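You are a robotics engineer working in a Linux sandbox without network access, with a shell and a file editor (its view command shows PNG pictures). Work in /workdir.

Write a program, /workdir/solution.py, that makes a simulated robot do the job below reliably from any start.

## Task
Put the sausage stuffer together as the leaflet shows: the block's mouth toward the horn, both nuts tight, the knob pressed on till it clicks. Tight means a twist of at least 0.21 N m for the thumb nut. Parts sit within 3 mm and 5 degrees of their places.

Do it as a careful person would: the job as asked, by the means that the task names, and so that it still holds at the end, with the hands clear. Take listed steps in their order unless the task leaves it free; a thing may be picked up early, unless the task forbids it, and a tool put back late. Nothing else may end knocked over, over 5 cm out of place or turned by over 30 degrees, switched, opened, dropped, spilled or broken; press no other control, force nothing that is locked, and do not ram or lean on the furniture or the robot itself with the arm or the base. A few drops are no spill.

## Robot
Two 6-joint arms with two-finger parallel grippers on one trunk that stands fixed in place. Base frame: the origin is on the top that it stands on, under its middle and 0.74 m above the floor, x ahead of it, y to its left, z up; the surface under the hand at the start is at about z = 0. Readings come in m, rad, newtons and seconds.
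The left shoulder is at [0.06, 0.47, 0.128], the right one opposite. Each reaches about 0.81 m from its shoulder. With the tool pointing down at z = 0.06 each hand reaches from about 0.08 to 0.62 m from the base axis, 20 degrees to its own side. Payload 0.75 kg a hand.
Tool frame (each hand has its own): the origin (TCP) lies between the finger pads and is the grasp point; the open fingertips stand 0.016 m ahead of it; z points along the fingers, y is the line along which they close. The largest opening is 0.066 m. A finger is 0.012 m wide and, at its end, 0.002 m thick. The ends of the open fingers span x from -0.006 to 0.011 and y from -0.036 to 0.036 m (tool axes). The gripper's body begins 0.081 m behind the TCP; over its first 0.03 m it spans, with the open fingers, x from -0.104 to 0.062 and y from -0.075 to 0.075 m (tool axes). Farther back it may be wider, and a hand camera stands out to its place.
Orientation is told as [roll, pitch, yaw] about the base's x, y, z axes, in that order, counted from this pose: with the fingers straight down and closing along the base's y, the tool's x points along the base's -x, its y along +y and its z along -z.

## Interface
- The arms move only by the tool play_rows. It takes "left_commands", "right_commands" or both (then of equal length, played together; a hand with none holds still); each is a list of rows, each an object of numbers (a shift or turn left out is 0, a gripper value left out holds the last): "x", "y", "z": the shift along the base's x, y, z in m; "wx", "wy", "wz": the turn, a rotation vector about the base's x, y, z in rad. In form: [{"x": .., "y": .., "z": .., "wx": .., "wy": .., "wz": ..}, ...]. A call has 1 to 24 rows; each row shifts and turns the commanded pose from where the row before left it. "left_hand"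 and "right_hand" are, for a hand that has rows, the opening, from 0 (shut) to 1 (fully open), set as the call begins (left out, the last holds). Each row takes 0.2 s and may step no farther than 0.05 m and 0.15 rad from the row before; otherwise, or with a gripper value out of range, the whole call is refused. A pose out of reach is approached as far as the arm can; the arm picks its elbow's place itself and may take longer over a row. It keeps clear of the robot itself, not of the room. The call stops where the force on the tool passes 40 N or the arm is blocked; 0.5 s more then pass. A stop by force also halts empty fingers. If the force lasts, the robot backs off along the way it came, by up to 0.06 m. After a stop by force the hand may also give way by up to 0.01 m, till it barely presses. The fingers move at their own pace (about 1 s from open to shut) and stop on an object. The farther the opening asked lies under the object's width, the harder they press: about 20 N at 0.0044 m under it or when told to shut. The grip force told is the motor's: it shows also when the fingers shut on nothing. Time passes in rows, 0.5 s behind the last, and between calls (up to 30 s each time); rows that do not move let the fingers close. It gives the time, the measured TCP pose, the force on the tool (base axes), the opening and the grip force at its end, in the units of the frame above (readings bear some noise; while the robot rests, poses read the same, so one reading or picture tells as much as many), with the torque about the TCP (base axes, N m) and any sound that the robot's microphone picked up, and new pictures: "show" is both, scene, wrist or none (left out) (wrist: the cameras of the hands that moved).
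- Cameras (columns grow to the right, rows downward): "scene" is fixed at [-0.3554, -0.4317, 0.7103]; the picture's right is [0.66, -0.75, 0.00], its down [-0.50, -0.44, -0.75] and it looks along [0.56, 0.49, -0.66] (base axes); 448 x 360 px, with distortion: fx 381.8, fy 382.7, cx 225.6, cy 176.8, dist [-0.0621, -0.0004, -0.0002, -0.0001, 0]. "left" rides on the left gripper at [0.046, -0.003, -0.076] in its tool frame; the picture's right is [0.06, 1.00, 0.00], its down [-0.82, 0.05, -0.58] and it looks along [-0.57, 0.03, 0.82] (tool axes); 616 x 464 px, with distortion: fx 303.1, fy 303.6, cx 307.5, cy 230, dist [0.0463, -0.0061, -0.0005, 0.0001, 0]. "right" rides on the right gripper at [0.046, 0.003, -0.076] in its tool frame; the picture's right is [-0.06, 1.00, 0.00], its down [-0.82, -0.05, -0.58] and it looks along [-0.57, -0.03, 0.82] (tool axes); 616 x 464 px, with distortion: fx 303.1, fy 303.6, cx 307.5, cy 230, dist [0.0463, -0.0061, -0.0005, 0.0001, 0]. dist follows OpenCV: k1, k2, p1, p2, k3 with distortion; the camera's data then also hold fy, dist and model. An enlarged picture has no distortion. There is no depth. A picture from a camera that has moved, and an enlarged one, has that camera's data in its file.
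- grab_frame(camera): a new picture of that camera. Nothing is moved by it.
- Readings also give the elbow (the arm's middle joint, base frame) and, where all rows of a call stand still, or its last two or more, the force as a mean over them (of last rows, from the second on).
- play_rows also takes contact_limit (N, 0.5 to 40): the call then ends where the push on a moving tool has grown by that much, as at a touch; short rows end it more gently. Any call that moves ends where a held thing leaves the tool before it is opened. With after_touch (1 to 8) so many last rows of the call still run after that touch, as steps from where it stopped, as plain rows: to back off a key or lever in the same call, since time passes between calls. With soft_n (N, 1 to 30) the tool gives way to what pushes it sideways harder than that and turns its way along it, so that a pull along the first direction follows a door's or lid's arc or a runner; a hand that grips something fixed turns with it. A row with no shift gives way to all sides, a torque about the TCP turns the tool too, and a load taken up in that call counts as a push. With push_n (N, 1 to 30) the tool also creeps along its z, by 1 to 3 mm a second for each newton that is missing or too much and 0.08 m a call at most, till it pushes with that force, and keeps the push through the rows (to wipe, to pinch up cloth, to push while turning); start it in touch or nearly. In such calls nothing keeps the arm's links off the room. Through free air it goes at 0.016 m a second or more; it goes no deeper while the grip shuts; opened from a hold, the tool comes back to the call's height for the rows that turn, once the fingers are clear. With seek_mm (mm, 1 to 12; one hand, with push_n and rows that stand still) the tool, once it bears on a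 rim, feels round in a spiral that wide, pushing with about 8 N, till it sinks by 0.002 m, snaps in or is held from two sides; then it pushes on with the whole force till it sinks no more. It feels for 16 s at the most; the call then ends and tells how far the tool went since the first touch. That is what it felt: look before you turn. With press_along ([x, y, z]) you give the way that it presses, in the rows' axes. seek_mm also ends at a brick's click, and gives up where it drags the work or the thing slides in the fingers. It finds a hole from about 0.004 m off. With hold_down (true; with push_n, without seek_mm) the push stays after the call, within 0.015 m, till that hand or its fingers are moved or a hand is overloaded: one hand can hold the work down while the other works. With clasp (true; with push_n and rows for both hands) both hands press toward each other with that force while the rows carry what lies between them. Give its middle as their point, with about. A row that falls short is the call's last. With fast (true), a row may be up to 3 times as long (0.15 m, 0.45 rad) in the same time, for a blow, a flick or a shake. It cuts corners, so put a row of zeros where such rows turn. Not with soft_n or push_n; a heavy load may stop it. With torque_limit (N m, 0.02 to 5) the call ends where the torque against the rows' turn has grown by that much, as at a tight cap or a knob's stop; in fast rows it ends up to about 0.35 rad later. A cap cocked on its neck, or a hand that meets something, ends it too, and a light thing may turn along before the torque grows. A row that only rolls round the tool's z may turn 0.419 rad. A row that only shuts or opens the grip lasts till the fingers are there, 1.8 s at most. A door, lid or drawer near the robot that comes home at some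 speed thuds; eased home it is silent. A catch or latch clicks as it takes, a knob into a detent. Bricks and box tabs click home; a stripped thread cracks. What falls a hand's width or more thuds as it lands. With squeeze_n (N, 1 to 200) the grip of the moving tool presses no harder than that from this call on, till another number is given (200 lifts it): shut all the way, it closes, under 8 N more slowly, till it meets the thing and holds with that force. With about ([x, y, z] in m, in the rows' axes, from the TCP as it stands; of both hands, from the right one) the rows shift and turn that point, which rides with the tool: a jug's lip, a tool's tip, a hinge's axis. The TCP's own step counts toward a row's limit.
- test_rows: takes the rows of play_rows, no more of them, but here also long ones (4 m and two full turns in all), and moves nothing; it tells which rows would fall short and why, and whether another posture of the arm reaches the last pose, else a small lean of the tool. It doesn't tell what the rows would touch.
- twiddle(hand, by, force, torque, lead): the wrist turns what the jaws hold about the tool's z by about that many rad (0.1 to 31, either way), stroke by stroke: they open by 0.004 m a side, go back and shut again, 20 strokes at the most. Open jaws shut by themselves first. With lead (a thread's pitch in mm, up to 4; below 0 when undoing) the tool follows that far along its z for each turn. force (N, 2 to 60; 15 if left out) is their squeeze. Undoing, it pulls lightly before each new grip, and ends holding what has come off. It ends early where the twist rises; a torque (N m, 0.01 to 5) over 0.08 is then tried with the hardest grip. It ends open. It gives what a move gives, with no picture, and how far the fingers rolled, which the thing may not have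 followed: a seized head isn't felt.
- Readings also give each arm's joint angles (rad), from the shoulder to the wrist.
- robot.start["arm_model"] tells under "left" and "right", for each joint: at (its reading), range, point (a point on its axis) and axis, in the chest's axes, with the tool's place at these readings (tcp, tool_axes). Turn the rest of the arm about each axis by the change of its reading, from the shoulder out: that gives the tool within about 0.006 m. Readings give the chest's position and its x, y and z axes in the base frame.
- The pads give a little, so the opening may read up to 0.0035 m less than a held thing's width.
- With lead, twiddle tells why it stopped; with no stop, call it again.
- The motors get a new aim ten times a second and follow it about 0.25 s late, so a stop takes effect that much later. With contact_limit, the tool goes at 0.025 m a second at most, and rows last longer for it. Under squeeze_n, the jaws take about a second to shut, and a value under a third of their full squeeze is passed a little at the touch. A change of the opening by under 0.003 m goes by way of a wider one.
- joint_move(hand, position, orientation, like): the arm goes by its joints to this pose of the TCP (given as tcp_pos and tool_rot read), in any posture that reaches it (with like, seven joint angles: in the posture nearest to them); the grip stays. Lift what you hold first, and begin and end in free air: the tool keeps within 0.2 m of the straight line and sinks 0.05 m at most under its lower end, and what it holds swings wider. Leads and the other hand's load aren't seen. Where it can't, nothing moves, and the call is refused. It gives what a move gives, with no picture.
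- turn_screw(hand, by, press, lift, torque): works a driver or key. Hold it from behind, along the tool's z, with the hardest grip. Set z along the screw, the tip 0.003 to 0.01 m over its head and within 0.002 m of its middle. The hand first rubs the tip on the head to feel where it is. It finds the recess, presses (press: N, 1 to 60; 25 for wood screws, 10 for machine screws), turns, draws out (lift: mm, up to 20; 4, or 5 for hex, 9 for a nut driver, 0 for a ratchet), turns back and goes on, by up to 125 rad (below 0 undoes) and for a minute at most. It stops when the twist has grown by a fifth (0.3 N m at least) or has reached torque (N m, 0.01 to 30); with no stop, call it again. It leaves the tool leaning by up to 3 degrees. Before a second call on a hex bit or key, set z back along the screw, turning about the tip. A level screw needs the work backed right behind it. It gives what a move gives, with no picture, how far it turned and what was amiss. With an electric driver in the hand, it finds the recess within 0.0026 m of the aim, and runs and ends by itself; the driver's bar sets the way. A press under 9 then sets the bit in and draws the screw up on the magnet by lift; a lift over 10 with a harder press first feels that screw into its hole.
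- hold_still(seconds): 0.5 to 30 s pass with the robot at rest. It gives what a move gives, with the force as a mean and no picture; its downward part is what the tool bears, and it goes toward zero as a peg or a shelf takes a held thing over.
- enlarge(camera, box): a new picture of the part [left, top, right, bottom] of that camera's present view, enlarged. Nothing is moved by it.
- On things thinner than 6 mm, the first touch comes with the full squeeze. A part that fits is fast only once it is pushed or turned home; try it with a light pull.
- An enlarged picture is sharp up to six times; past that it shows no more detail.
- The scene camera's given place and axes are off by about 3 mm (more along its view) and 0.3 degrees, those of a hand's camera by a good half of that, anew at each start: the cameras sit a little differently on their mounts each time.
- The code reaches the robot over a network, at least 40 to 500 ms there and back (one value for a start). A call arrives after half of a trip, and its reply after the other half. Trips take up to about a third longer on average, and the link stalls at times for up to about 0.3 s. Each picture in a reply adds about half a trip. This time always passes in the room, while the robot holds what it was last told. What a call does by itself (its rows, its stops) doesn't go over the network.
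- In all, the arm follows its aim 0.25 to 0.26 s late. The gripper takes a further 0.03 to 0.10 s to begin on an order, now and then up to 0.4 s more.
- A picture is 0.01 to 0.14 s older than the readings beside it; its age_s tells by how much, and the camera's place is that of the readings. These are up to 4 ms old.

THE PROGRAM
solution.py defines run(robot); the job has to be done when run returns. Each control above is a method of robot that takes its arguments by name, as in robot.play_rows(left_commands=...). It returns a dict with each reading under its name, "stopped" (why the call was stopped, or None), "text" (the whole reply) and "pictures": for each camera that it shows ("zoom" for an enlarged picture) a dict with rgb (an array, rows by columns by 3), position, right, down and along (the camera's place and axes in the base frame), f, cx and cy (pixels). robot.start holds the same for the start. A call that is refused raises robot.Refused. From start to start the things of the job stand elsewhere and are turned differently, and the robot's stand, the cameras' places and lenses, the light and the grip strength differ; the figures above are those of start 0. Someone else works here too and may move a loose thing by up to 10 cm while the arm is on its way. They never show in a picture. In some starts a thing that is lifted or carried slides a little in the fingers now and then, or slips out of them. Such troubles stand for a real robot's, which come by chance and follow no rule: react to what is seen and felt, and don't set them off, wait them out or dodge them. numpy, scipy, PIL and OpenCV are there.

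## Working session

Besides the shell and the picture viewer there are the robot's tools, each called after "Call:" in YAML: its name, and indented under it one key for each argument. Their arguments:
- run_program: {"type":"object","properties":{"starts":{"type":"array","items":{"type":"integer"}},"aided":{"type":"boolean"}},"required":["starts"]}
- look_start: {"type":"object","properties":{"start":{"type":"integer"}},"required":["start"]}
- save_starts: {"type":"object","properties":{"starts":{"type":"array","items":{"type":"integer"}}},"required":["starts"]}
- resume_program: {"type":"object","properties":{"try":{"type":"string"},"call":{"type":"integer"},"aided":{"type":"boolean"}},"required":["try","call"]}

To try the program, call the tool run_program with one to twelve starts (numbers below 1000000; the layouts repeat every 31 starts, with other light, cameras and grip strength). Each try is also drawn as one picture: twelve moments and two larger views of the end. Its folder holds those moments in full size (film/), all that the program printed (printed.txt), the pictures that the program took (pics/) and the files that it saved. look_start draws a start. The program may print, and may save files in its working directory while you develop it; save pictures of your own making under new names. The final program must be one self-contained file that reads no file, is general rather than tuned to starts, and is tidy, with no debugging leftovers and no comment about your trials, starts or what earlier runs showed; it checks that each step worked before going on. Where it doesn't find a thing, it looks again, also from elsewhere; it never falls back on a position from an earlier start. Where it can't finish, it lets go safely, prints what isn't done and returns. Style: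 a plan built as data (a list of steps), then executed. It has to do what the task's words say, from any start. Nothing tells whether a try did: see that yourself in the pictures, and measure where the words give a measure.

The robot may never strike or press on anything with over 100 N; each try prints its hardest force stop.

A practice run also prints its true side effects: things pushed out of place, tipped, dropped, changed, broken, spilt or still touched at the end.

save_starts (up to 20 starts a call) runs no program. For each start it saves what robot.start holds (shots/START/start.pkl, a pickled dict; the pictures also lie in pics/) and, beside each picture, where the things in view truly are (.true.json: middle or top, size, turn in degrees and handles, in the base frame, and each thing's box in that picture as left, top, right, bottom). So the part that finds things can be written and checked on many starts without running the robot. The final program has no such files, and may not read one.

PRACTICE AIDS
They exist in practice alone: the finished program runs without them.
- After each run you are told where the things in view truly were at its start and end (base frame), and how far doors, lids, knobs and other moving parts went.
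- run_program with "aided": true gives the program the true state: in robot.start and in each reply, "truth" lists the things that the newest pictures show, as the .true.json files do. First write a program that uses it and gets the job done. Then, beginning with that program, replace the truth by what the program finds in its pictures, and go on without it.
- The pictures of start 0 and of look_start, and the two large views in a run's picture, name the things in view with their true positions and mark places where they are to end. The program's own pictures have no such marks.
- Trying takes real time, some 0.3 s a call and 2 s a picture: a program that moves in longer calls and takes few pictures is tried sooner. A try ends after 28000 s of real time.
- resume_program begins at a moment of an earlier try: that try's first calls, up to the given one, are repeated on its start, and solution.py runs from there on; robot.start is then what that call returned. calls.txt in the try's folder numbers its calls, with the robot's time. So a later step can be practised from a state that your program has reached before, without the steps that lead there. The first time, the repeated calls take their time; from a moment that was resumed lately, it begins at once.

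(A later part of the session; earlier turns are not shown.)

```bash
cd /workdir; cat src/d_picture.py src/e_chain.py src/f_world.py
```

```text
from b_shape import *
# ---------------------------------------------------------------------------------------------
# Pictures
# ---------------------------------------------------------------------------------------------


class Picture:
    """A camera picture with its lens model and the measurements made in it."""

    def __init__(self, camera, data):
        self.camera = camera
        self.rgb = data['rgb'].astype(np.float32)
        self.size = np.array(self.rgb.shape[1::-1])
        self.focal = np.array([data['f'], data.get('fy', data['f'])])
        self.centre = np.array([data['cx'], data['cy']])
        self.bend = np.array(data.get('dist', [0, 0]))[:2]
        axes = np.array([data['right'], data['down'], data['along']]).T
        self.told = pose(1000 * np.array(data['position']), Rotation.from_matrix(axes).as_rotvec())
        self.floor = .2 * float(np.percentile(self.rgb[::4, ::4], 75))
        self.fields, self.fits = {}, {}

    def project(self, points):
        """Pixels of points given in the camera's frame."""
        flat = points[..., :2] / np.maximum(points[..., 2:], 5)
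        square = np.minimum(dot(flat, flat), 3)[..., None]
        return self.centre + self.focal * flat * (1 + square * (self.bend[0] + square * self.bend[1]))

    def inside(self, pixels, margin=3):
        return np.all((pixels > margin) & (pixels < self.size - 1 - margin), axis=-1)

    def colours(self, pixels):
        return cv2.remap(self.rgb, pixels.astype(np.float32), None, cv2.INTER_LINEAR,
                         borderMode=cv2.BORDER_REPLICATE)

    def slope(self):
        log = np.log(cv2.GaussianBlur(self.rgb, (0, 0), 1.) + self.floor)
        return (cv2.Sobel(log, -1, 1, 0) + 1j * cv2.Sobel(log, -1, 0, 1)) / 8

    def field(self, tone, blur):
        """Blurred edge directions as complex numbers; for ANY with doubled angle."""
        if tone not in self.fields:
            if tone == ANY:
                field = dot(self.slope, self.slope) / (dot(self.slope, self.slope.conj()) + .04 ** 2)
            else:
                slope = -self.slope @ TONES[tone]
                field = slope * np.abs(slope) / (np.abs(slope) ** 2 + .025 ** 2)
            self.fields[tone] = np.dstack([field.real, field.imag]).astype(np.float32)
        if (tone, blur) not in self.fields:
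            parts = cv2.GaussianBlur(self.fields[tone], (0, 0), blur) * np.float32(np.hypot(1, blur / 2))
            self.fields[tone, blur] = parts.view(np.complex64)[..., 0]
        return self.fields[tone, blur]

    def agreement(self, pixels, normals, tones, blur):
        """How well the picture's edges agree with outline samples (last axis), about -1 to 1."""
        col, row = np.moveaxis(np.clip(pixels + .5, 0, self.size - 1).astype(int), -1, 0)
        way = normals[..., 0] - 1j * normals[..., 1]
        score = np.zeros(col.shape, np.float32)
        for tone in np.unique(tones):
            own = tones == tone
            seen = self.field(tone, blur)[row[..., own], col[..., own]]
            score[..., own] = (seen * way[..., own] ** (2 if tone == ANY else 1)).real
        return np.minimum(score, 1) * self.inside(pixels)

    def edges(self, pixels, normals, tones, reach, count=4):
        """Offsets and strengths of the best edges within reach along each sample's normal."""
        half = int(np.ceil(reach.max())) + 3
        steps = np.arange(-half, half + 1)
        line = pixels[:, None] + steps[:, None] * normals[:, None]
        across = (normals[:, ::-1] * [1, -1])[:, None]
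        profile = np.mean([self.colours(line + s * across) for s in (-1.5, -.5, .5, 1.5)], axis=0)
        slope = -gaussian_filter1d(profile, .9, axis=1, order=1)
        level = gaussian_filter1d(profile, 1.5, axis=1) + self.floor
        mix = TONES[tones][:, None] / level

        def response(shift):
            """Edge response next to each place, judged by the colours at that place."""
            near = np.roll(slope, -shift, axis=1)
            plain = np.linalg.norm(near / level, axis=2) * .6
            return np.where(tones[:, None] == ANY, plain, np.maximum(dot(near, mix), .15 * plain))

        before, here, after = response(-1), response(0), response(1)
        peak = (here > before) & (here >= after) & (np.abs(steps) <= reach[:, None] + .5)
        strength = np.where(peak, here ** 2 / (here ** 2 + .035 ** 2), 0)
        offset = steps + np.clip(.5 * (after - before) / (2 * here - before - after + 1e-9), -1, 1)
        rank = strength * np.exp(-.5 * (steps / reach[:, None]) ** 2)
        best = np.argsort(-rank, axis=1)[:, :count]
        return np.take_along_axis(offset, best, 1), np.take_along_axis(strength, best, 1)
from a_geometry import *
# ---------------------------------------------------------------------------------------------
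# Arm kinematics
# ---------------------------------------------------------------------------------------------

DOWN = np.diag([-1., 1, -1, 1])
JOINTS = [0, 1, 3, 4, 5, 6]


def read_pose(reading, hand):
    turn = Rotation.from_euler('xyz', reading[hand + '_tool_rot']).as_rotvec()
    return pose(1000 * np.array(reading[hand + '_tcp_pos']), turn) @ DOWN


class Chain:
    """The six joints of one arm. With all of them at zero it points straight up."""

    def __init__(self, start, hand):
        model = start['arm_model'][hand]
        chest = 1000 * np.array(start['chest position'])
        angles = np.array(model['at'])[JOINTS]
        _, self.shoulder, elbow, _, wrist, _ = 1000 * np.array(model['point'])[JOINTS] + chest
        self.limits = np.array(model['range'])[JOINTS]
        self.side = np.sign(model['axis'][0][2])
        self.axes = [self.side * Z, Y, Y, self.side * Z, Y, self.side * Z]
        upper = (elbow - self.shoulder) @ (turned(self.axes[0], angles[0]) @ turned(Y, angles[1]))[:3, :3]
        self.crank = np.arctan2(upper[0], upper[2])
        self.upper, self.fore = norm(upper), norm(wrist - elbow)
        self.hand = norm(1000 * np.array(model['tcp']) + chest - wrist)
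        self.offsets = [self.shoulder, 0 * Z, upper * [1, 0, 1], 0 * Z, self.fore * Z, 0 * Z]

    def links(self, q):
        """Tool pose, and each joint's point and axis, at the joint angles q."""
        T, points, axes = np.eye(4), [], []
        for offset, axis, angle in zip(self.offsets, self.axes, np.moveaxis(q, -1, 0)):
            T = T @ pose(offset, np.multiply.outer(angle, axis))
            points.append(T[..., :3, 3])
            axes.append(T[..., :3, :3] @ axis)
        return T @ pose(self.hand * Z), np.stack(points, -2), np.stack(axes, -2)

    def forward(self, q):
        return self.links(q)[0]

    def twists(self, q):
        """The base-frame twist (a column) of each joint."""
        _, points, axes = self.links(q)
        return np.hstack([np.cross(points, axes), axes]).T

    def solve(self, T):
        """Joint angles for the tool pose T with the elbow up; out of reach the arm is straight."""
        wrist = T[..., :3, 3] - self.hand * T[..., :3, 2] - self.shoulder
        waist = bearing(wrist)
        bend = np.arccos(np.clip((dot(wrist, wrist) - self.upper ** 2 - self.fore ** 2)
                                 / (2 * self.upper * self.fore), -1, 1))
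        rise = (np.arctan2(norm(wrist[..., :2]), wrist[..., 2])
                - np.arctan2(self.fore * np.sin(bend), self.upper + self.fore * np.cos(bend)))
        R = turned(Y, -rise - bend) @ turned(Z, -waist) @ T
        return np.stack([self.side * waist, rise - self.crank, bend + self.crank,
                         self.side * bearing(R[..., :, 2]), np.arccos(np.clip(R[..., 2, 2], -1, 1)),
                         self.side * np.arctan2(R[..., 2, 1], -R[..., 2, 0])], -1)

    def margin(self, q):
        """How far, in rad, the joints stay from their ends and from a straight elbow or wrist."""
        low = np.maximum(self.limits[:, 0], [-np.pi, -np.pi, self.crank + .25, -np.pi, .25, -np.pi])
        return np.minimum(q - low, self.limits[:, 1] - q).min(-1)
from c_parts import *
from d_picture import *
from e_chain import *
# ---------------------------------------------------------------------------------------------
# What is known: one Kalman filter over the cameras, the arms' errors and the things' poses
# ---------------------------------------------------------------------------------------------

HANDS = ('left', 'right')
OTHER = dict(left='right', right='left')


def spread(flat, up, tilt, yaw):
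    """Standard deviations of a pose, from mm and degrees."""
    return np.array([flat, flat, up, tilt * DEG, tilt * DEG, yaw * DEG])


def small_pose(values):
    return pose(values[..., :3], values[..., 3:])


def narrow(judge, count):
    """Random search, from coarse to fine, for six numbers of about unit size; gives their score too."""
    rng, best = np.random.default_rng(0), np.zeros((1, 6))
    for scale, share, keep in ((1, 1, 60), (.25, .5, 30), (.1, .3, 10), (.04, .15, 5), (.015, .1, 1)):
        draws = best[rng.integers(len(best), size=int(share * count))]
        draws = draws + scale * rng.uniform(.3, 1.4, (len(draws), 1)) * rng.normal(size=draws.shape)
        draws[:len(best)], draws[-1] = best, 0
        score = judge(draws, scale) - .003 * dot(draws, draws)
        best = draws[np.argsort(-score)[:keep]]
    return best[0], float(score.max())


class Fit(NamedTuple):
    """The share of a thing's outline that lies on edges, and the number of samples along it."""
    share: float = 0.
    size: float = 0.


class Thing:
    def __init__(self, name):
        self.name, self.kind = name, name.split()[0]
        self.shape = SHAPES[self.kind]
        self.parent, self.anchor = None, np.eye(4)


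class Outline:
    """The visible edge samples of some bodies in one picture, as parallel arrays."""

    def __init__(self, **columns):
        self.__dict__ = columns

    def __getitem__(self, which):
        return Outline(**{key: column[which] for key, column in vars(self).items()})

    def __len__(self):
        return len(self.owner)

    def thinned(self, count):
        """At most count samples, evenly spread over the outline's length in the picture."""
        marks = (np.arange(count) + .5) / count * self.weight.sum()
        return self[np.unique(np.searchsorted(np.cumsum(self.weight), marks))] if len(self) else self


class World:
    ARM_ERRORS = dict(offset=[.05, .03, .03, .07, .05, .06], gain=[.005] * 6,
                      sag=[0, .002, .004, .002, .004, 0], foot=spread(5, 4, .5, .5),
                      mount=spread(1.5, 1.8, .17, .17), play=[.0004, .0004, .0005, .001, .001, .0015])

    def __init__(self, start):
        self.x, self.P, self.slots, self.things = np.zeros(0), np.zeros((0, 0)), {}, {}
        self.reset('scene', np.array([4, 4, 8, .006, .006, .006]))
        self.chains = {hand: Chain(start, hand) for hand in HANDS}
        self.scene = Picture('scene', start['pictures']['scene']).told
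        self.mounts, self.q, self.width, self.seen_at = {}, {}, {}, {}
        for hand in HANDS:
            self.mounts[hand] = (inverse(read_pose(start, hand))
                                 @ Picture(hand, start['pictures'][hand]).told)
            for key, sigma in self.ARM_ERRORS.items():
                self.reset((hand, key), np.array(sigma))
        self.floor = POST_TOP + 10
        self.note(start)

    # The state

    def reset(self, key, sigma):
        if key not in self.slots:
            self.slots[key] = slice(len(self.x), len(self.x) + 6)
            self.x, self.P = np.pad(self.x, (0, 6)), np.pad(self.P, (0, 6))
        self.fade(key, 0, sigma)

    def fade(self, key, kept, sigma):
        slot = self.slots[key]
        self.x[slot] *= kept
        self.P[slot] *= kept
        self.P[:, slot] *= kept
        self.P[slot, slot] += np.diag(np.square(sigma))

    def value(self, *key):
        return self.x[self.slots[key if len(key) > 1 else key[0]]]

    def put(self, name, T, sigma, parent=None):
        """Say where a thing is, how surely, and what it moves with: a hand, a thing or nothing."""
        thing = self.things.setdefault(name, Thing(name))
        thing.parent, thing.anchor = parent, inverse(self.pose(parent)) @ T
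        self.reset(name, np.zeros(6))
        self.loosen(name, sigma)

    def loosen(self, name, sigma):
        """Allow that a thing has moved by about sigma, which is given in base axes."""
        own, spindle = self.pose(name)[:3, :3].T, self.things[name].shape.spindle
        root = np.kron(np.eye(2), own) * sigma
        if spindle is not None:
            root[3:] *= 1 - spindle[:, None]
        self.P[self.slots[name], self.slots[name]] += root @ root.T

    def note(self, reading):
        for hand in HANDS:
            self.q[hand] = self.chains[hand].solve(read_pose(reading, hand))
            self.width[hand] = 1000 * reading[hand + '_grip_width']

    # True poses, and how they vary with the state

    def load(self, hand, q):
        """Rough torque of the arm's weight on each joint, in N m."""
        T, points, axes = self.chains[hand].links(q)
        shoulder, elbow, wrist = (points[..., [i], :] for i in (1, 2, 4))
        masses = ((1, .8, (shoulder + 2 * elbow) / 3), (2, .75, .4 * elbow + .6 * wrist),
                  (5, .8, apply(T, [(-10, 0, -105)])))
        return sum(.00981 * mass * (np.arange(6) <= link) * np.cross(at - points, axes)[..., 2]
                   for link, mass, at in masses)

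    def true_angles(self, hand, q):
        return (q + self.value(hand, 'offset') + self.value(hand, 'play')
                + self.value(hand, 'gain') * q + self.value(hand, 'sag') * self.load(hand, q))

    def tool(self, hand, q):
        return (small_pose(self.value(hand, 'foot'))
                @ self.chains[hand].forward(self.true_angles(hand, q)))

    def angles_for(self, hand, T):
        """The readings of the joints that truly bring the tool to T."""
        true = self.chains[hand].solve(inverse(small_pose(self.value(hand, 'foot'))) @ T)
        q = true - self.value(hand, 'offset')
        for _ in range(2):
            q = q + true - self.true_angles(hand, q)
        return q

    def pose(self, name):
        if name is None:
            return np.eye(4)
        if name in HANDS:
            return self.tool(name, self.q[name])
        thing = self.things[name]
        return self.pose(thing.parent) @ thing.anchor @ small_pose(self.value(name))

    def sway(self, name):
        """The base-frame twist of a hand or thing for a change of each state."""
        J = np.zeros((6, len(self.x)))
        if name in HANDS:
            q = self.q[name]
            joints = self.chains[name].twists(self.true_angles(name, q))
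            for key, factor in (('offset', 1), ('play', 1), ('gain', q), ('sag', self.load(name, q))):
                J[:, self.slots[name, key]] = joints * factor
            J[:, self.slots[name, 'foot']] = np.eye(6)
        elif name is not None:
            J = self.sway(self.things[name].parent)
            J[:, self.slots[name]] = twists(self.pose(name))
        return J

    def mount(self, hand):
        return self.mounts[hand] @ small_pose(self.value(hand, 'mount'))

    def camera(self, camera):
        if camera in HANDS:
            return self.pose(camera) @ self.mount(camera)
        return self.scene @ small_pose(self.value('scene'))

    def camera_sway(self, camera):
        J = self.sway(camera if camera in HANDS else None)
        J[:, self.slots[(camera, 'mount') if camera in HANDS else 'scene']] = twists(self.camera(camera))
        return J

    # What a camera should see

    def fingers(self, hand):
        T = self.pose(hand)
        return [(hand, FINGERS[side], T @ pose(side * self.width[hand] / 2 * Y)) for side in (-1, 1)]

    def limbs(self, hand):
        _, points, _ = self.chains[hand].links(self.true_angles(hand, self.q[hand]))
        out = [(hand, PALM, self.pose(hand))]
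        for start, end in ((points[1], points[2]), (points[2], points[4])):
            out.append((hand, LIMB, pose(start, swing(Z, end - start))))
        return out

    def bodies(self, names=None):
        return [(name, self.things[name].shape, self.pose(name))
                for name in (self.things if names is None else names)]

    def screens(self, camera):
        """The parts of the robot that may hide things from a camera."""
        out = [(None, TRUNK, np.eye(4))]
        for hand in HANDS:
            out += self.fingers(hand) + (self.limbs(hand) if hand != camera else [])
        return out

    def outline(self, picture, bodies, screens, clip=True):
        C = self.camera(picture.camera)
        eye, pieces = C[:3, 3], []
        for name, shape, T in bodies:
            index, points, outward, tone = shape.outline(apply(inverse(T), eye))
            pieces.append((np.full(len(index), name, object), apply(T, points), outward @ T[:3, :3].T,
                           shape.samples[index, 3:6] @ T[:3, :3].T, shape.samples[index, 13], tone))
        owner, point, outward, tangent, length, tone = map(np.concatenate, zip(*pieces))
        local = apply(inverse(C), point)
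        pixel = picture.project(local)
        along, out = (10 * (picture.project(local + .1 * way @ C[:3, :3]) - pixel)
                      for way in (tangent, outward))
        normal = unit(along[:, ::-1] * [1, -1])
        normal *= np.sign(dot(normal, out))[:, None]
        seen = Outline(owner=owner, point=point, local=local, pixel=pixel, normal=normal, tone=tone,
                       weight=np.minimum(1, np.linalg.norm(along, axis=1) * length / 4))
        if clip:
            seen = seen[picture.inside(pixel, 5) & (local[:, 2] > 20)]
        for name, shape, T in screens:
            own = seen.owner == name
            slack = np.where(own, 4, -2) if name in (None, *HANDS) else np.where(own, .25, -.6)
            seen = seen[~shape.hides(apply(inverse(T), eye), apply(inverse(T), seen.point), slack)]
        return seen

    def slopes(self, picture, seen):
        """How far each sample moves along its normal in the picture for a change of each state."""
        pull = np.stack([100 * dot(picture.project(seen.local + .01 * axis) - seen.pixel, seen.normal)
                         for axis in np.eye(3)], axis=1) @ self.camera(picture.camera)[:3, :3].T
        lever = np.hstack([pull, np.cross(seen.point, pull)])
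        H = -lever @ self.camera_sway(picture.camera)
        for name in set(seen.owner):
            H[seen.owner == name] += lever[seen.owner == name] @ self.sway(name)
        return H

    # Learning from a picture

    def admit(self, picture):
        """Take a hand's joint angles from its picture; its play renews as it travels."""
        hand = picture.camera
        if hand in HANDS:
            q = self.chains[hand].solve(picture.told @ inverse(self.mounts[hand]))
            kept = .9 * np.exp(-np.linalg.norm(q - self.seen_at.get(hand, q)) / .5)
            self.fade((hand, 'play'), kept, np.sqrt(1 - kept ** 2) * np.array(self.ARM_ERRORS['play']))
            self.q[hand] = self.seen_at[hand] = q

    def correct(self, prior, H, residual, weight):
        """One Gauss-Newton step from the prior state; gives the covariance that goes with it."""
        information = H.T @ (H * weight[:, None])
        after = np.linalg.solve(np.eye(len(prior)) + self.P @ information, self.P)
        self.x = prior + after @ (H.T @ (weight * (residual + H @ (self.x - prior))))
        return (after + after.T) / 2

    def match(self, picture, names, shrink, reach):
        """Pair the outlines with the picture's edges. Gives slopes, offsets and weights for a fit."""
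        hand = picture.camera
        empty = hand in HANDS and self.width[hand] > 25 and not self.held(hand)
        bodies = self.bodies(names) + (self.fingers(hand) if empty else [])
        seen = self.outline(picture, bodies, self.screens(hand) + self.bodies()) if bodies else []
        if len(seen) == 0:
            return np.zeros((0, len(self.x))), np.zeros(0), np.zeros(0)
        H = self.slopes(picture, seen)
        noise = np.hypot(.6, .2 * picture.focal[0] / seen.local[:, 2])
        doubt = np.minimum(3 * np.sqrt(np.abs(dot(H @ self.P, H))), reach * noise)
        span = np.maximum(shrink * doubt, 3 * noise)
        offsets, strengths = picture.edges(seen.pixel, seen.normal, seen.tone, span)
        best = np.argmax(strengths * np.exp(-1.4 * (offsets / span[:, None]) ** 2), axis=1)
        offset, strength = (a[np.arange(len(best)), best] for a in (offsets, strengths))
        trust = seen.weight * strength / (1 + (offset / (.4 * span)) ** 2) ** 2
        hit = seen.weight * np.minimum(1, 2 * strength) * np.exp(-.5 * (offset / (1.3 * noise)) ** 4)
        for name in set(seen.owner):
            own = seen.owner == name
            size = seen.weight[own].sum()
            trust[own] /= 1 + trust[own].sum() / 40
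            picture.fits[name] = Fit(hit[own].sum() / size, size)
        return H, offset, trust / (.6 * span) ** 2

    def align(self, pictures, names, reach=14):
        """Fit the state to the things named for each picture; gives the covariance after the fit."""
        prior = self.x.copy()
        for shrink in (1, .75, .5, .3, .15, 0):
            matches = [self.match(picture, some, shrink, reach) for picture, some in zip(pictures, names)]
            after = self.correct(prior, *map(np.concatenate, zip(*matches)))
        return after

    def observe(self, pictures):
        """Learn from pictures, leaving out the things that they don't show where expected."""
        prior = self.x.copy()
        names = [name for name in self.things if name != 'leaflet']
        after = self.align(pictures, [names] * len(pictures))
        shown = [[name for name in names if name in picture.fits] for picture in pictures]
        good = [[name for name in some if picture.fits[name].share > .35]
                for picture, some in zip(pictures, shown)]
        if good != shown:
            self.x = prior
            after = self.align(pictures, good)
        self.P = after

    def held(self, hand):
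        return next((name for name, thing in self.things.items() if thing.parent == hand), None)

    def orient(self, picture, names):
        """Find a hand camera's pose from known things when it may be many degrees off."""
        def sway():
            C = self.camera(picture.camera)
            return C, np.linalg.solve(twists(pose(C[:3, 3])), self.camera_sway(picture.camera))

        def judge(draws, scale):
            pixels = picture.project(apply(inverse(moved(C, draws @ root.T)), seen.point))
            return picture.agreement(pixels, seen.normal, seen.tone, round(12 * scale ** .55, 1)).mean(1)

        seen = self.outline(picture, self.bodies(names), self.bodies(names)).thinned(160)
        if len(seen) == 0:
            return 0.
        C, J = sway()
        root = np.linalg.cholesky(J @ self.P @ J.T + np.diag(spread(3, 3, .1, .5) ** 2))
        best, score = narrow(judge, 12000)
        target, prior = moved(C, root @ best), self.x.copy()
        for _ in range(4):
            C, J = sway()
            self.correct(prior, J, difference(target, C), spread(.1, .1, .02, .02) ** -2)
        return score

    def seek(self, pictures, name, sigma, pivot):
        """Find a thing that may have shifted, and turned about a pivot, by some sigma."""
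        def shifted(draws):
            return moved(pose(pivot), draws * sigma) @ pose(-pivot)

        def judge(draws, scale):
            motion, scores = shifted(draws), []
            for picture, seen in views:
                pixels = picture.project(apply(inverse(self.camera(picture.camera)) @ motion, seen.point))
                blur = .4 * sigma[:3].mean() * scale ** .55 * picture.focal[0] / seen.local[:, 2].mean()
                scores.append(picture.agreement(pixels, seen.normal, seen.tone, max(1, round(blur))))
            return np.hstack(scores).mean(1)

        views = [(picture, self.outline(picture, self.bodies([name]), self.screens(picture.camera) + self.bodies()))
                 for picture in pictures]
        views = [(picture, seen.thinned(90)) for picture, seen in views if seen.weight.sum() > 10]
        best, score = narrow(judge, 4000) if views else (np.zeros(6), 0.)
        thing, T = self.things[name], self.pose(name)
        found = shifted(best) @ T
        if thing.shape.spindle is not None:
            axes = [U[:3, :3] @ thing.shape.spindle for U in (T, found)]
            found = moved(T, np.r_[found[:3, 3] - T[:3, 3], swing(*axes)])
        self.put(name, found, np.minimum(sigma, spread(1, 1, 1.5, 1.5)), thing.parent)
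        return score
```

```bash
cd /workdir; cat src/g_search.py src/h_room.py
```

```text
from f_world import *
# ---------------------------------------------------------------------------------------------
# Finding things whose place is unknown
# ---------------------------------------------------------------------------------------------

# For each kind: the height of its frame as laid out, its paint, and points on top that show it.
LOOKS = dict(
    base=(0, 'red', [(x, y, 16) for x in (-75, -40, 40, 75) for y in (-28, 42)] + [(0, -55, 16), (0, -70, 16)]),
    block=(10, 'white', [(x, y, 34) for x in (-18, 0, 18) for y in (-18, 18)]),
    horn=(27, 'steel', [(x, y, 7) for x in (-3, 3) for y in (-12, -32, -52, -75)]),
    barrel=(10, 'steel', circle(22, 99)),
    plunger=(10, 'white', circle(26, 20)),
    lid=(10, 'black', circle(30, 10) + circle(11, 25, 4)),
    sleeve=(10, 'black', circle(6.5, 60, 4) + [(0, 0, z) for z in (10, 25, 40)]),
    bar=(18, 'red', [(x, y, 12) for x in (-72, -45, -20, 20, 45, 72) for y in (-10, 10)]),
    bush=(10, 'brass', circle(11, 22)),
    nut=(10, 'black', circle(11, 18)),
    knob=(10, 'brown', circle(15, 37) + [(0, 0, 41)]),
    leaflet=(0, 'white', [(x, .5 * s, .866 * s) for x in (-203, 203) for s in (20, 150, 280)]
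             + [(x, 3, 5) for x in (-100, 0, 100)]))


def paint_map(picture, paint):
    """How much each pixel looks like a paint, 0 to 1, judged against the wood of the table."""
    log = np.log(cv2.GaussianBlur(picture.rgb, (0, 0), 1.2) + 4)
    bright, red, yellow = log[..., 0], log[..., 0] - log[..., 1], log[..., 1] - log[..., 2]
    lit = bright > np.median(bright) - .2
    wood = lit & (yellow > np.percentile(yellow[lit], 60))
    bright, red, yellow = (a - np.median(a[wood]) for a in (bright, red, yellow))
    margins = dict(red=[(red - .7 * yellow - .2) / .1],
                   white=[(-red - yellow - .2) / .1, (bright + .35) / .1],
                   steel=[(-red - yellow - .15) / .1],
                   black=[(-bright - .3) / .15, (-red - yellow - .05) / .1],
                   brass=[(yellow - .1) / .1],
                   brown=[(-bright - .05) / .1, (red + .12) / .06, (.5 - red + yellow) / .1])[paint]
    return np.clip(.5 + .5 * np.min(margins, axis=0), 0, 1)


def free_view(world, picture):
    """Which pixels the robot itself does not hide."""
    C, step = world.camera(picture.camera), 4
    col, row = np.meshgrid(*(np.arange(step / 2, size, step) for size in picture.size))
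    flat = (np.c_[col.ravel(), row.ravel()] - picture.centre) / picture.focal
    flat /= 1 + picture.bend[0] * dot(flat, flat)[:, None]
    far = apply(C, 1500 * np.c_[flat, np.ones(len(flat))])
    hidden = np.zeros(len(far), bool)
    for _, shape, T in world.screens(picture.camera):
        hidden |= shape.hides(apply(inverse(T), C[:3, 3]), apply(inverse(T), far), -1.5)
    return cv2.resize(hidden.reshape(col.shape).astype(np.uint8), tuple(picture.size)) == 0


def candidates(world, picture, kind, centre, extent, rest=None, count=6):
    """The best-matching poses of a kind of thing resting within extent of centre, with scores."""
    shape, (height, paint, spots) = SHAPES[kind], LOOKS[kind]
    turning = shape.period if rest is None else 2 * np.pi
    rest = pose(height * Z) if rest is None else rest
    C = world.camera(picture.camera)
    to_camera, free, painted = inverse(C), free_view(world, picture), paint_map(picture, paint)
    middle = apply(rest, shape.samples[:, :3]).mean(0) * [1, 1, 0]
    rest = pose(-middle) @ rest
    radius = np.linalg.norm(apply(rest, shape.samples[:, :3])[:, :2], axis=1).max()
    pixel_size = np.linalg.norm(C[:3, 3] - [*centre[:2], 40]) / picture.focal[0]

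    def at(place):
        return pose((place[0], place[1], 0), place[2] * Z) @ rest

    def lookup(image, pixels):
        col, row = np.moveaxis(np.clip(pixels + .5, 0, picture.size - 1).astype(int), -1, 0)
        return image[row, col] * picture.inside(pixels)

    def colour(T, shifts):
        pixels = picture.project(apply(to_camera, apply(T, spots) + shifts[:, None]))
        shown = lookup(free, pixels)
        return (lookup(painted, pixels) * shown).sum(1) / np.maximum(shown.sum(1), .7 * len(spots))

    def scores(place, shifts, blur, samples):
        T = at(place)
        body = [(kind, shape, T)]
        seen = world.outline(picture, body, body, clip=False).thinned(samples)
        pixels = picture.project(apply(to_camera, seen.point + shifts[:, None]))
        shown = lookup(free, pixels)
        edges = (picture.agreement(pixels, seen.normal, seen.tone, blur) * shown).sum(1)
        edges /= np.maximum(shown.sum(1), .7 * shown.shape[1])
        return edges * (.4 + .6 * colour(T, shifts))

    def grid(step, half):
        x, y = np.meshgrid(*[np.arange(-half, half + 1) * step] * 2)
        return np.c_[x.ravel(), y.ravel(), np.zeros(x.size)]

    blur = float(np.clip(round(radius / pixel_size / 12), 2, 8))
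    step = 1.3 * blur * pixel_size
    turn_step = 1.5 * step / radius
    tile, found = grid(step, 10), []
    for yaw in np.arange(0, turning or 1e-9, turn_step):
        for corner in grid(21 * step, int(extent / (21 * step) + .5)):
            place = np.r_[centre[:2], yaw] + corner
            shifts = tile[colour(at(place), tile) > .45]
            if len(shifts):
                score = scores(place, shifts, blur, 60)
                found += [(score[i], place + shifts[i]) for i in np.argsort(-score)[:12]]
    found.sort(key=lambda item: -item[0])
    picked = []
    for _, place in found:
        if len(picked) < count and all(np.linalg.norm((place - other)[:2]) > 3 * step or
                                       abs(wrap(place[2] - other[2], turning or 1)) > .6 for other in picked):
            picked.append(place)
    results = []
    for place in picked:
        for fine, sharp in ((.5, blur), (.25, max(1., blur / 2)), (.12, max(1., blur / 4))):
            shifts = grid(fine * step, 3)
            turns = np.arange(-2, 3) * fine * turn_step if turning else [0]
            score = np.array([scores(place + turn * Z, shifts, sharp, 150) for turn in turns])
            i, j = np.unravel_index(score.argmax(), score.shape)
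            place = place + turns[i] * Z + shifts[j]
        results.append((float(score.max()), at(place)))
    return sorted(results, key=lambda item: -item[0])
from g_search import *
# ---------------------------------------------------------------------------------------------
# Free space: clearance, routes, grasps and viewpoints
# ---------------------------------------------------------------------------------------------


class Trouble(Exception):
    """Something did not go as it should."""


@functools.cache
def skin(shape):
    spacing = 11 if shape is PALM else 7
    return np.vstack([body.surface(spacing) for body in shape.bodies])


class Room:
    """The free space of one hand with a given opening and with whatever it holds."""

    def __init__(self, world, hand, opening=None, ignore=()):
        self.world, self.hand, self.chain = world, hand, world.chains[hand]
        held, other = world.held(hand), OTHER[hand]
        opening = world.width[hand] if opening is None else opening
        points = [skin(PALM)] + [skin(FINGERS[side]) + side * opening / 2 * Y for side in (-1, 1)]
        if held:
            points.append(apply(inverse(world.pose(hand)) @ world.pose(held), skin(world.things[held].shape)))
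        points = np.vstack(points)
        cell = np.unique(points // 30, axis=0, return_inverse=True)[1].ravel()
        sizes = np.bincount(cell)
        self.clusters = np.array([np.resize(points[cell == i], (sizes.max(), 3)) for i in range(len(sizes))])
        self.centres = self.clusters.mean(1)
        self.radii = norm(self.clusters - self.centres[:, None]).max(1)
        bodies = [body for body in world.bodies() if body[0] != held and body[0] not in ignore]
        bodies += [(None, TRUNK, np.eye(4)), (None, TABLE, pose(world.floor * Z))]
        bodies += [] if other in ignore else world.limbs(other) + world.fingers(other)
        self.obstacles = [(shape, inverse(T)) for _, shape, T in bodies]

    def gaps(self, poses, limit):
        """For each tool pose (rows) the gap to each obstacle, up to a limit."""
        _, joints, _ = self.chain.links(self.chain.solve(poses))
        along = np.linspace(0, 1, 10)[:, None]
        forearm = joints[:, [2]] * (1 - along) + joints[:, [4]] * along
        centres = np.hstack([apply(poses, self.centres), forearm])
        gaps = np.full((len(poses), len(self.obstacles)), float(limit))
        for column, (shape, to_own) in zip(gaps.T, self.obstacles):
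            rough = shape.distance(apply(to_own, centres.reshape(-1, 3))).reshape(len(poses), -1)
            np.minimum(column, rough[:, len(self.radii):].min(1) - LIMB_RADIUS, out=column)
            row, cluster = np.nonzero(rough[:, :len(self.radii)] - self.radii < limit)
            if len(row):
                points = apply(to_own @ poses[row], self.clusters[cluster])
                np.minimum.at(column, row, shape.distance(points.reshape(-1, 3)).reshape(len(row), -1).min(1))
        return gaps

    def cost(self, poses, wanted=12):
        """What speaks against each tool pose: narrow gaps, joints near their ends, a twisted wrist."""
        flat = poses.reshape(-1, 4, 4)
        q = self.world.angles_for(self.hand, flat)
        margin, cost = self.chain.margin(q), np.full(len(flat), np.inf)
        able = margin > .04
        if able.any():
            gaps = self.gaps(flat[able], wanted)
            cost[able] = (20 * (1 - gaps / wanted) ** 2 + 40 * np.maximum(2 - gaps, 0)).sum(1)
        cost += 100 * np.maximum(.25 - margin, 0) ** 2 + .1 * np.abs(q[:, [3, 5]]).sum(1)
        return cost.reshape(poses.shape[:-2])

    def path(self, start, end, vias=()):
        """Closely spaced tool poses by way of some points. The tool turns between the first and
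        the last of these, and so that what it holds upright at both ends stays upright."""
        corners = np.array([start[:3, 3], *vias, end[:3, 3]])
        first, last = self.chain.solve(start), self.chain.solve(end)
        legs = norm(np.diff(corners, axis=0)) + .01
        turning = np.r_[0, legs[1:-1], 0] if len(vias) else legs
        turning = turning / turning.sum()
        marks = np.r_[0, np.cumsum(np.hypot(legs, 130 * np.abs(last - first)[3:].max() * turning))]
        at = spaced(0, marks[-1], 9)
        share = np.interp(at, marks, np.r_[0, np.cumsum(turning)])[:, None]
        poses = self.chain.forward(first + share * (last - first))
        up = start[2, :3] + share * (end[2, :3] - start[2, :3])
        poses = pose(turn=swing(dot(poses[:, :3, :3], up[:, None]), Z)) @ poses
        poses[:, :3, 3] = np.transpose([np.interp(at, marks, column) for column in corners.T])
        return poses

    def route(self, end, wanted=22):
        """A short path with room to spare from where the tool is, and the least gap at each pose."""
        start, rng = self.world.pose(self.hand), np.random.default_rng(0)
        a, b = start[:3, 3], end[:3, 3]
        options = [[]]
        for _ in range(400):
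            top = max(a[2], b[2]) + 220 * rng.uniform() ** 2
            near, far = (p + (top - p[2]) * min(1, rng.uniform(0, 1.4)) * Z for p in (a, b))
            middle = near + rng.uniform(.2, .8) * (far - near) + 90 * rng.uniform() * rng.normal(size=3)
            options.append([near, np.r_[middle[:2], top], far])
        lengths = [norm(np.diff([a, *vias, b], axis=0)).sum() for vias in options]
        least = np.minimum(self.gaps(np.array([start, end]), 7).min(0) - 1.5, 5)
        best, found, patience = np.inf, None, np.inf
        for i in np.argsort(lengths):
            if lengths[i] > best - 60 or patience < 0:
                break
            poses = self.path(start, end, options[i])
            q = self.world.angles_for(self.hand, poses)
            margin = self.chain.margin(q)
            if margin.min() < min(.02, margin[0] - .01) or np.abs(np.diff(q, axis=0)).max() > 1:
                continue
            patience -= 1
            if (self.gaps(poses[::4], 5) < least).any():
                continue
            gaps = self.gaps(poses, wanted)
            cost = lengths[i] + 100 * ((1 - gaps / wanted) ** 2).sum()
            if cost < best and (gaps >= least).all():
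                best, found, patience = cost, (poses, gaps.min(1)), 40
        if found is None:
            raise Trouble(f'the {self.hand} hand has no free way')
        return found

    def viewpoint(self, target, distance, azimuth, slope, roll):
        """A free tool pose whose camera sees the target from about the given place. The azimuth is
        that of the line of sight, the slope is counted from straight down."""
        changes = np.array(list(itertools.product((0, 1, 2, 3), (0, 1, -1, 2, -2), (0, 1, -1, 2, -2),
                                                  (0, 1, -1, 2, -2, 4, -4))))
        distances, azimuths, slopes, rolls = ([distance, azimuth, slope, roll] + changes * [25, .25, .15, .4]).T
        poses = (pose(target) @ turned(Z, azimuths) @ turned(Y, np.pi - slopes) @ turned(Z, rolls)
                 @ pose(np.outer(-distances, Z), SIGHT * Y) @ pose(-self.world.mounts[self.hand][:3, 3]))
        cost = 3 * self.cost(poses, 22) + dot(changes, changes)
        if cost.min() > 100:
            raise Trouble(f'the {self.hand} hand has no place to look from')
        return poses[cost.argmin()]


# The angle between the tool's axis and the line of sight that passes clear of the open fingers.
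SIGHT = 18 * DEG
# The point of the tool that bears on a held thing.
PAD = np.array([3, 0, 10])


class Grip(NamedTuple):
    """How a kind of thing may be held: its width there, the opening before and after, points of
    the thing for the pads, the greatest tilt of the tool and its heading, both in degrees."""
    width: float
    opening: float
    points: list
    tilt: int = 45
    heading: int = 0


GRIPS = dict(block=Grip(46, 63, [(0, 0, 19)], 50, 90),
             horn=Grip(17, 36, [(0, -33, -1)], 30, 90),
             barrel=Grip(2, 24, [(0, 37, 89)], 10),
             plunger=Grip(12, 38, [(0, 0, z) for z in (100, 120, 140)]),
             lid=Grip(31.2, 52, [(0, 0, 21)]),
             sleeve=Grip(17.7, 38, [(0, 0, 50)], 55),
             bar=Grip(33.6, 52, [(0, 0, 7)]),
             bush=Grip(29.8, 48, [(0, 0, 20)]),
             nut=Grip(31.4, 50, [(0, 0, 13)]),
             knob=Grip(43.7, 62, [(0, 0, 28)]))


class Grasp(NamedTuple):
    """The tool's pose on the thing, the thing's turn at its seat, and how far above the seat it is
    let go to slide home."""
    tool: np.ndarray
    spin: float
    slide: float


def backed(T, distance):
    return T @ pose(-distance * Z)


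def choose_grasp(world, hand, name, seat, height, slides=(0,)):
    """The grasp with most room both where the thing is and on the way down from height to its seat."""
    thing = world.things[name]
    grip = GRIPS[thing.kind]
    styles = list(itertools.product(grip.points, (0, 180), range(-grip.tilt, grip.tilt + 1, 5)))
    if thing.shape.period == 0 and not np.any(np.array(grip.points)[:, :2]):
        styles = [style for style in styles if style[1] == 0]
    tools = np.array([pose(point, (grip.heading + flip) * DEG * Z) @ DOWN @ turned(Y, tilt * DEG) @ pose(-PAD)
                      for point, flip, tilt in styles])
    spins = np.arange(0, 359 * DEG, thing.shape.period or 15 * DEG)
    tools = turned(Z, spins) @ tools[:, None]
    room = Room(world, hand, grip.opening, ignore=[OTHER[hand]])
    taken = world.pose(name) @ tools
    taking = room.cost(taken) + room.cost(backed(taken, 40)) + 8 * (1 + taken[..., 2, 2])
    room = Room(world, hand, grip.width + 10, ignore=[name, OTHER[hand]])
    put = seat @ tools
    putting = np.array([room.cost(lifted(put, slide)) + .3 * slide for slide in slides])
    putting += room.cost(lifted(put, height)) + room.cost(lifted(put, .6 * height)) + 8 * (1 + put[..., 2, 2])
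    total = taking.min(1) + putting.min((0, 2))
    style = total.argmin()
    if total[style] > 150:
        raise Trouble(f'there is no room to handle the {name}')
    slide, spin = np.unravel_index(putting[:, style].argmin(), (len(slides), len(spins)))
    best = taking[style].argmin()
    return Grasp(tools[style, best], spins[spin] - spins[best], slides[slide])
```

```bash
cd /workdir; cat src/i_arm.py src/j_cell.py
```

```text
from h_room import *
# ---------------------------------------------------------------------------------------------
# Moving an arm whose joints are soft and stick
# ---------------------------------------------------------------------------------------------

FULLY_OPEN = 66.


class Arm:
    # How far a joint's aim has to lead before friction lets it move.
    SLACK = np.array([2.5, 7, 5.5, 1, 3, 1.5]) / 1000

    def __init__(self, robot, world, hand):
        self.robot, self.world, self.hand, self.chain = robot, world, hand, world.chains[hand]
        self.aim, self.reply = self.q.copy(), robot.start

    @property
    def q(self):
        return self.world.q[self.hand]

    @property
    def pose(self):
        return self.world.pose(self.hand)

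    @property
    def width(self):
        return self.world.width[self.hand]

    def call(self, control, **arguments):
        self.reply = getattr(self.robot, control)(**arguments)
        self.world.note(self.reply)

    def play(self, aims, learn=0., opening=None, **options):
        """Send joint aims as rows; tells whether all were played. In free air the lag of each joint
        tells where its aim truly lies, and learn is the weight that this gets."""
        poses = self.chain.forward(np.vstack([self.aim, *aims]))
        steps = [difference(b, a) / [1000, 1000, 1000, 1, 1, 1] for a, b in zip(poses, poses[1:])]
        options[self.hand + '_commands'] = [dict(zip(('x', 'y', 'z', 'wx', 'wy', 'wz'), step.tolist()))
                                            for step in steps]
        if opening is not None:
            options[self.hand + '_hand'] = min(1., opening / FULLY_OPEN)
        before = self.q
        self.call('play_rows', **options)
        if self.reply['stopped']:
            self.aim = self.q.copy()
            return False
        travel = self.q - before if len(aims) < 6 else aims[-1] - aims[-6]
        lag = aims[-1] - self.q
        due = np.where(np.abs(travel) > .002, np.sign(travel) * self.SLACK, np.clip(lag, -self.SLACK, self.SLACK))
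        self.aim = aims[-1] + learn * (due - lag)
        return True

    def grip(self, opening, **options):
        self.play([self.aim], opening=opening, **options)

    def relax(self):
        """Stop pushing on whatever the hand touches."""
        self.play([self.q])

    def follow(self, poses, strides, opening=None):
        """Go along closely spaced poses, by at most the stride there, in mm, for each row."""
        q = self.world.angles_for(self.hand, poses)
        steps = np.array([difference(b, a) for a, b in zip(poses, poses[1:])])
        rows = np.r_[0, np.cumsum(np.max([norm(steps[:, :3]) / strides, norm(steps[:, 3:]) / .135,
                                          np.abs(np.diff(q, axis=0)).max(1) / .17], axis=0) + 1e-6)]
        marks = np.linspace(0, max(rows[-1] - .35, .7 * rows[-1]), int(rows[-1] + .65) + 1)[1:]
        aims = np.transpose([np.interp(np.r_[marks, rows[-1]], rows, joint) for joint in q.T])
        lead = self.SLACK * np.clip((q[-1] - q[max(-3, -len(q))]) / .003, -1, 1)
        fade = np.linspace(1, 0, len(aims) + 1)[1:, None]
        aims = list(aims + fade * (self.aim - q[0]) + (1 - fade) * lead)
        aims = self.within_reach(aims + aims[-1:])
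        for begin in range(0, len(aims), 24):
            if not self.play(aims[begin:begin + 24], .8 * (begin + 24 >= len(aims)), opening):
                raise Trouble(f'the {self.hand} hand was stopped: {self.reply["stopped"]}')

    def within_reach(self, aims):
        """The aims, with more put between wherever a step is too long for one row."""
        out = []
        for start, end in zip([self.aim] + aims, aims):
            step = difference(*self.chain.forward(np.array([end, start])))
            out += list(np.linspace(start, end, int(max(norm(step[:3]) / 48, norm(step[3:]) / .148)) + 2)[1:])
        return out

    def travel(self, T, opening=None):
        """Go to a tool pose by a route that keeps clear of everything."""
        poses, gaps = Room(self.world, self.hand, max(self.width, opening or 0)).route(T)
        self.follow(poses, np.clip(1.6 * np.minimum(gaps[1:], gaps[:-1]), 9, 36), opening)

    def slide(self, T, stride=14, opening=None):
        """Go straight to a tool pose nearby."""
        shares = np.linspace(0, 1, 8)[:, None]
        self.follow(moved(self.pose, shares * difference(T, self.pose)), stride, opening)

    def nudge(self, T, learn=0., rows=1):
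        """One small step that allows for the friction of each joint."""
        goal = self.world.angles_for(self.hand, T)
        aim = goal + self.SLACK * np.clip((goal - self.q) / .0015, -1, 1)
        return self.play(self.within_reach(list(np.linspace(self.aim, aim, rows + 1)[1:])), learn)

    def settle(self, T, point=PAD, tolerance=.6, tries=5):
        """Nudge until a point, given in tool axes, is where it would be at the tool pose T."""
        for attempt in range(tries):
            error = apply(T, point) - apply(self.pose, point)
            if (norm(error * [1, 1, .35]) < tolerance * (1 + .15 * attempt)
                    and norm(difference(T, self.pose)[3:]) < .012):
                break
            self.nudge(T, learn=.5)
from i_arm import *
# ---------------------------------------------------------------------------------------------
# Looking about
# ---------------------------------------------------------------------------------------------

BOARD = 10.


class Cell:
    """The robot, its arms and cameras, and what it knows of the table."""

    def __init__(self, robot):
        self.robot, self.world = robot, World(robot.start)
        self.arms = {hand: Arm(robot, self.world, hand) for hand in HANDS}
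        self.lenses = {camera: Picture(camera, data) for camera, data in robot.start['pictures'].items()}

    def shoot(self, camera, point=None, half=65):
        """A new picture; with a point, enlarged to show about half mm above and below it."""
        if point is None:
            data = self.robot.grab_frame(camera=camera)['pictures'][camera]
        else:
            lens, local = self.lenses[camera], apply(inverse(self.world.camera(camera)), point)
            size = lens.size * np.clip(2 * half * lens.focal[1] / max(local[2], 1) / lens.size[1], 1 / 6, .9)
            corner = np.clip(lens.project(local) - size / 2, 0, lens.size - size)
            box = np.r_[corner, corner + size].astype(int).tolist()
            data = self.robot.enlarge(camera=camera, box=box)['pictures']['zoom']
        picture = Picture(camera, data)
        self.world.admit(picture)
        return picture

    def outward(self, hand, point):
        return bearing(point - self.world.chains[hand].shoulder)

    def view(self, hand, target, distance, azimuth, slope, roll):
        """Aim a hand's camera; the angles are in degrees, with azimuth 0 away from its shoulder."""
        side = self.world.chains[hand].side
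        T = Room(self.world, hand, FULLY_OPEN).viewpoint(
            target, distance, self.outward(hand, target) + side * azimuth * DEG, slope * DEG, side * roll * DEG)
        self.arms[hand].travel(T, FULLY_OPEN)

    def middle(self, name):
        return apply(self.world.pose(name), self.world.things[name].shape.middle)

    def locate_base(self):
        """Find the base, and the leaflet as an obstacle, with the scene camera."""
        world, picture = self.world, self.lenses['scene']
        for attempt in range(3):
            found = {kind: candidates(world, picture, kind, 260 * X, 260) for kind in ('base', 'leaflet')}
            if all(poses and poses[0][0] > .45 for poses in found.values()):
                for kind, poses in found.items():
                    world.put(kind, poses[0][1], spread(10, .3, .1, 2))
                return
            for arm in self.arms.values():
                arm.travel(pose(arm.chain.shoulder * [1, .8, 0] + (300 - 100 * attempt, 0, 300)) @ DOWN)
            picture = self.shoot('scene')
        raise Trouble('the base is not to be seen')

    def calibrate(self, hand):
        """Learn an arm's errors by looking at the base with the wrist turned in several ways."""
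        world, good = self.world, 0
        for azimuth, slope, roll in ((0, 25, -100), (0, 20, 0), (0, 25, 100), (30, 35, 50), (-30, 35, -50)):
            self.view(hand, apply(world.pose('base'), 40 * Z), 320, azimuth, slope, roll)
            picture = self.shoot(hand)
            before = world.x.copy(), world.P.copy()
            world.orient(picture, ['base'])
            world.observe([picture])
            if picture.fits.get('base', Fit()).share > .55:
                good += 1
            else:
                world.x, world.P = before
            if good == 3:
                return
        raise Trouble(f'the {hand} hand does not see the base')

    def identify(self, picture, name, T):
        """Check a guess in a close picture, and decide which way round the thing lies."""
        world, kind = self.world, name.split()[0]
        middle = pose(SHAPES[kind].middle * (kind == 'horn'))
        turns = dict(block=4, horn=2).get(kind, 1)
        results = []
        for turn in np.arange(turns) * 2 * np.pi / turns:
            world.put(name, T @ middle @ turned(Z, turn) @ inverse(middle), spread(2.5, .7, .5, 3))
            before = world.x.copy()
            world.align([picture], [[name]])
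            share, size = picture.fits.pop(name, Fit())
            results.append(((2 * share - 1) * size, share, size, world.x))
            world.x = before
        order = np.argsort([-result[0] for result in results])
        evidence, share, size, _ = results[order[0]]
        if share < .55 or size < 30 or (turns > 1 and evidence - results[order[1]][0] < .06 * size):
            del world.things[name]
            return False
        turn = order[0] * 2 * np.pi / turns
        world.put(name, T @ middle @ turned(Z, turn) @ inverse(middle), spread(2.5, .7, .5, 3))
        world.observe([picture])
        return True

    def spot(self, picture, name, centre):
        """Look for a thing in a picture, away from the known things; tells whether it is there."""
        world, kind = self.world, name.split()[0]
        for score, T in candidates(world, picture, kind, centre, 200):
            points = apply(T, skin(SHAPES[kind]))
            overlap = max(np.mean(shape.distance(apply(inverse(U), points)) < 0) for _, shape, U in world.bodies())
            if score > .35 and overlap < .03:
                middle = apply(T, SHAPES[kind].middle)
                close = self.shoot(picture.camera, middle, norm(points - middle).max() + 15)
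                if self.identify(close, name, T):
                    return True
        return False

    def find(self, hand, names, centre):
        """Look down on a part of the table, from ever more sides, until the things are found."""
        world = self.world
        for azimuth, slope, roll in ((170, 25, -100), (90, 5, -130), (0, 20, -100), (-90, 30, 0),
                                     (90, 30, 0), (-170, 35, 100)):
            self.view(hand, np.r_[centre[:2], 30], 300, azimuth, slope, roll)
            picture = self.shoot(hand)
            world.observe([picture])
            names = [name for name in names if not self.spot(picture, name, centre)]
            if not names:
                return
        raise Trouble('not to be seen: ' + ', '.join(names))

    def survey(self, steps):
        world = self.world
        self.locate_base()
        for hand in HANDS:
            self.calibrate(hand)
            names = list(dict.fromkeys(step.name for step in steps if step.hand == hand and step.action == 'fit'))
            self.find(hand, names, (world.pose('base')[:3, 3] + world.chains[hand].shoulder) / 2)
        world.observe([self.shoot('scene', apply(world.pose('base'), 90 * Z), 140)])
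        world.floor = BOARD
```

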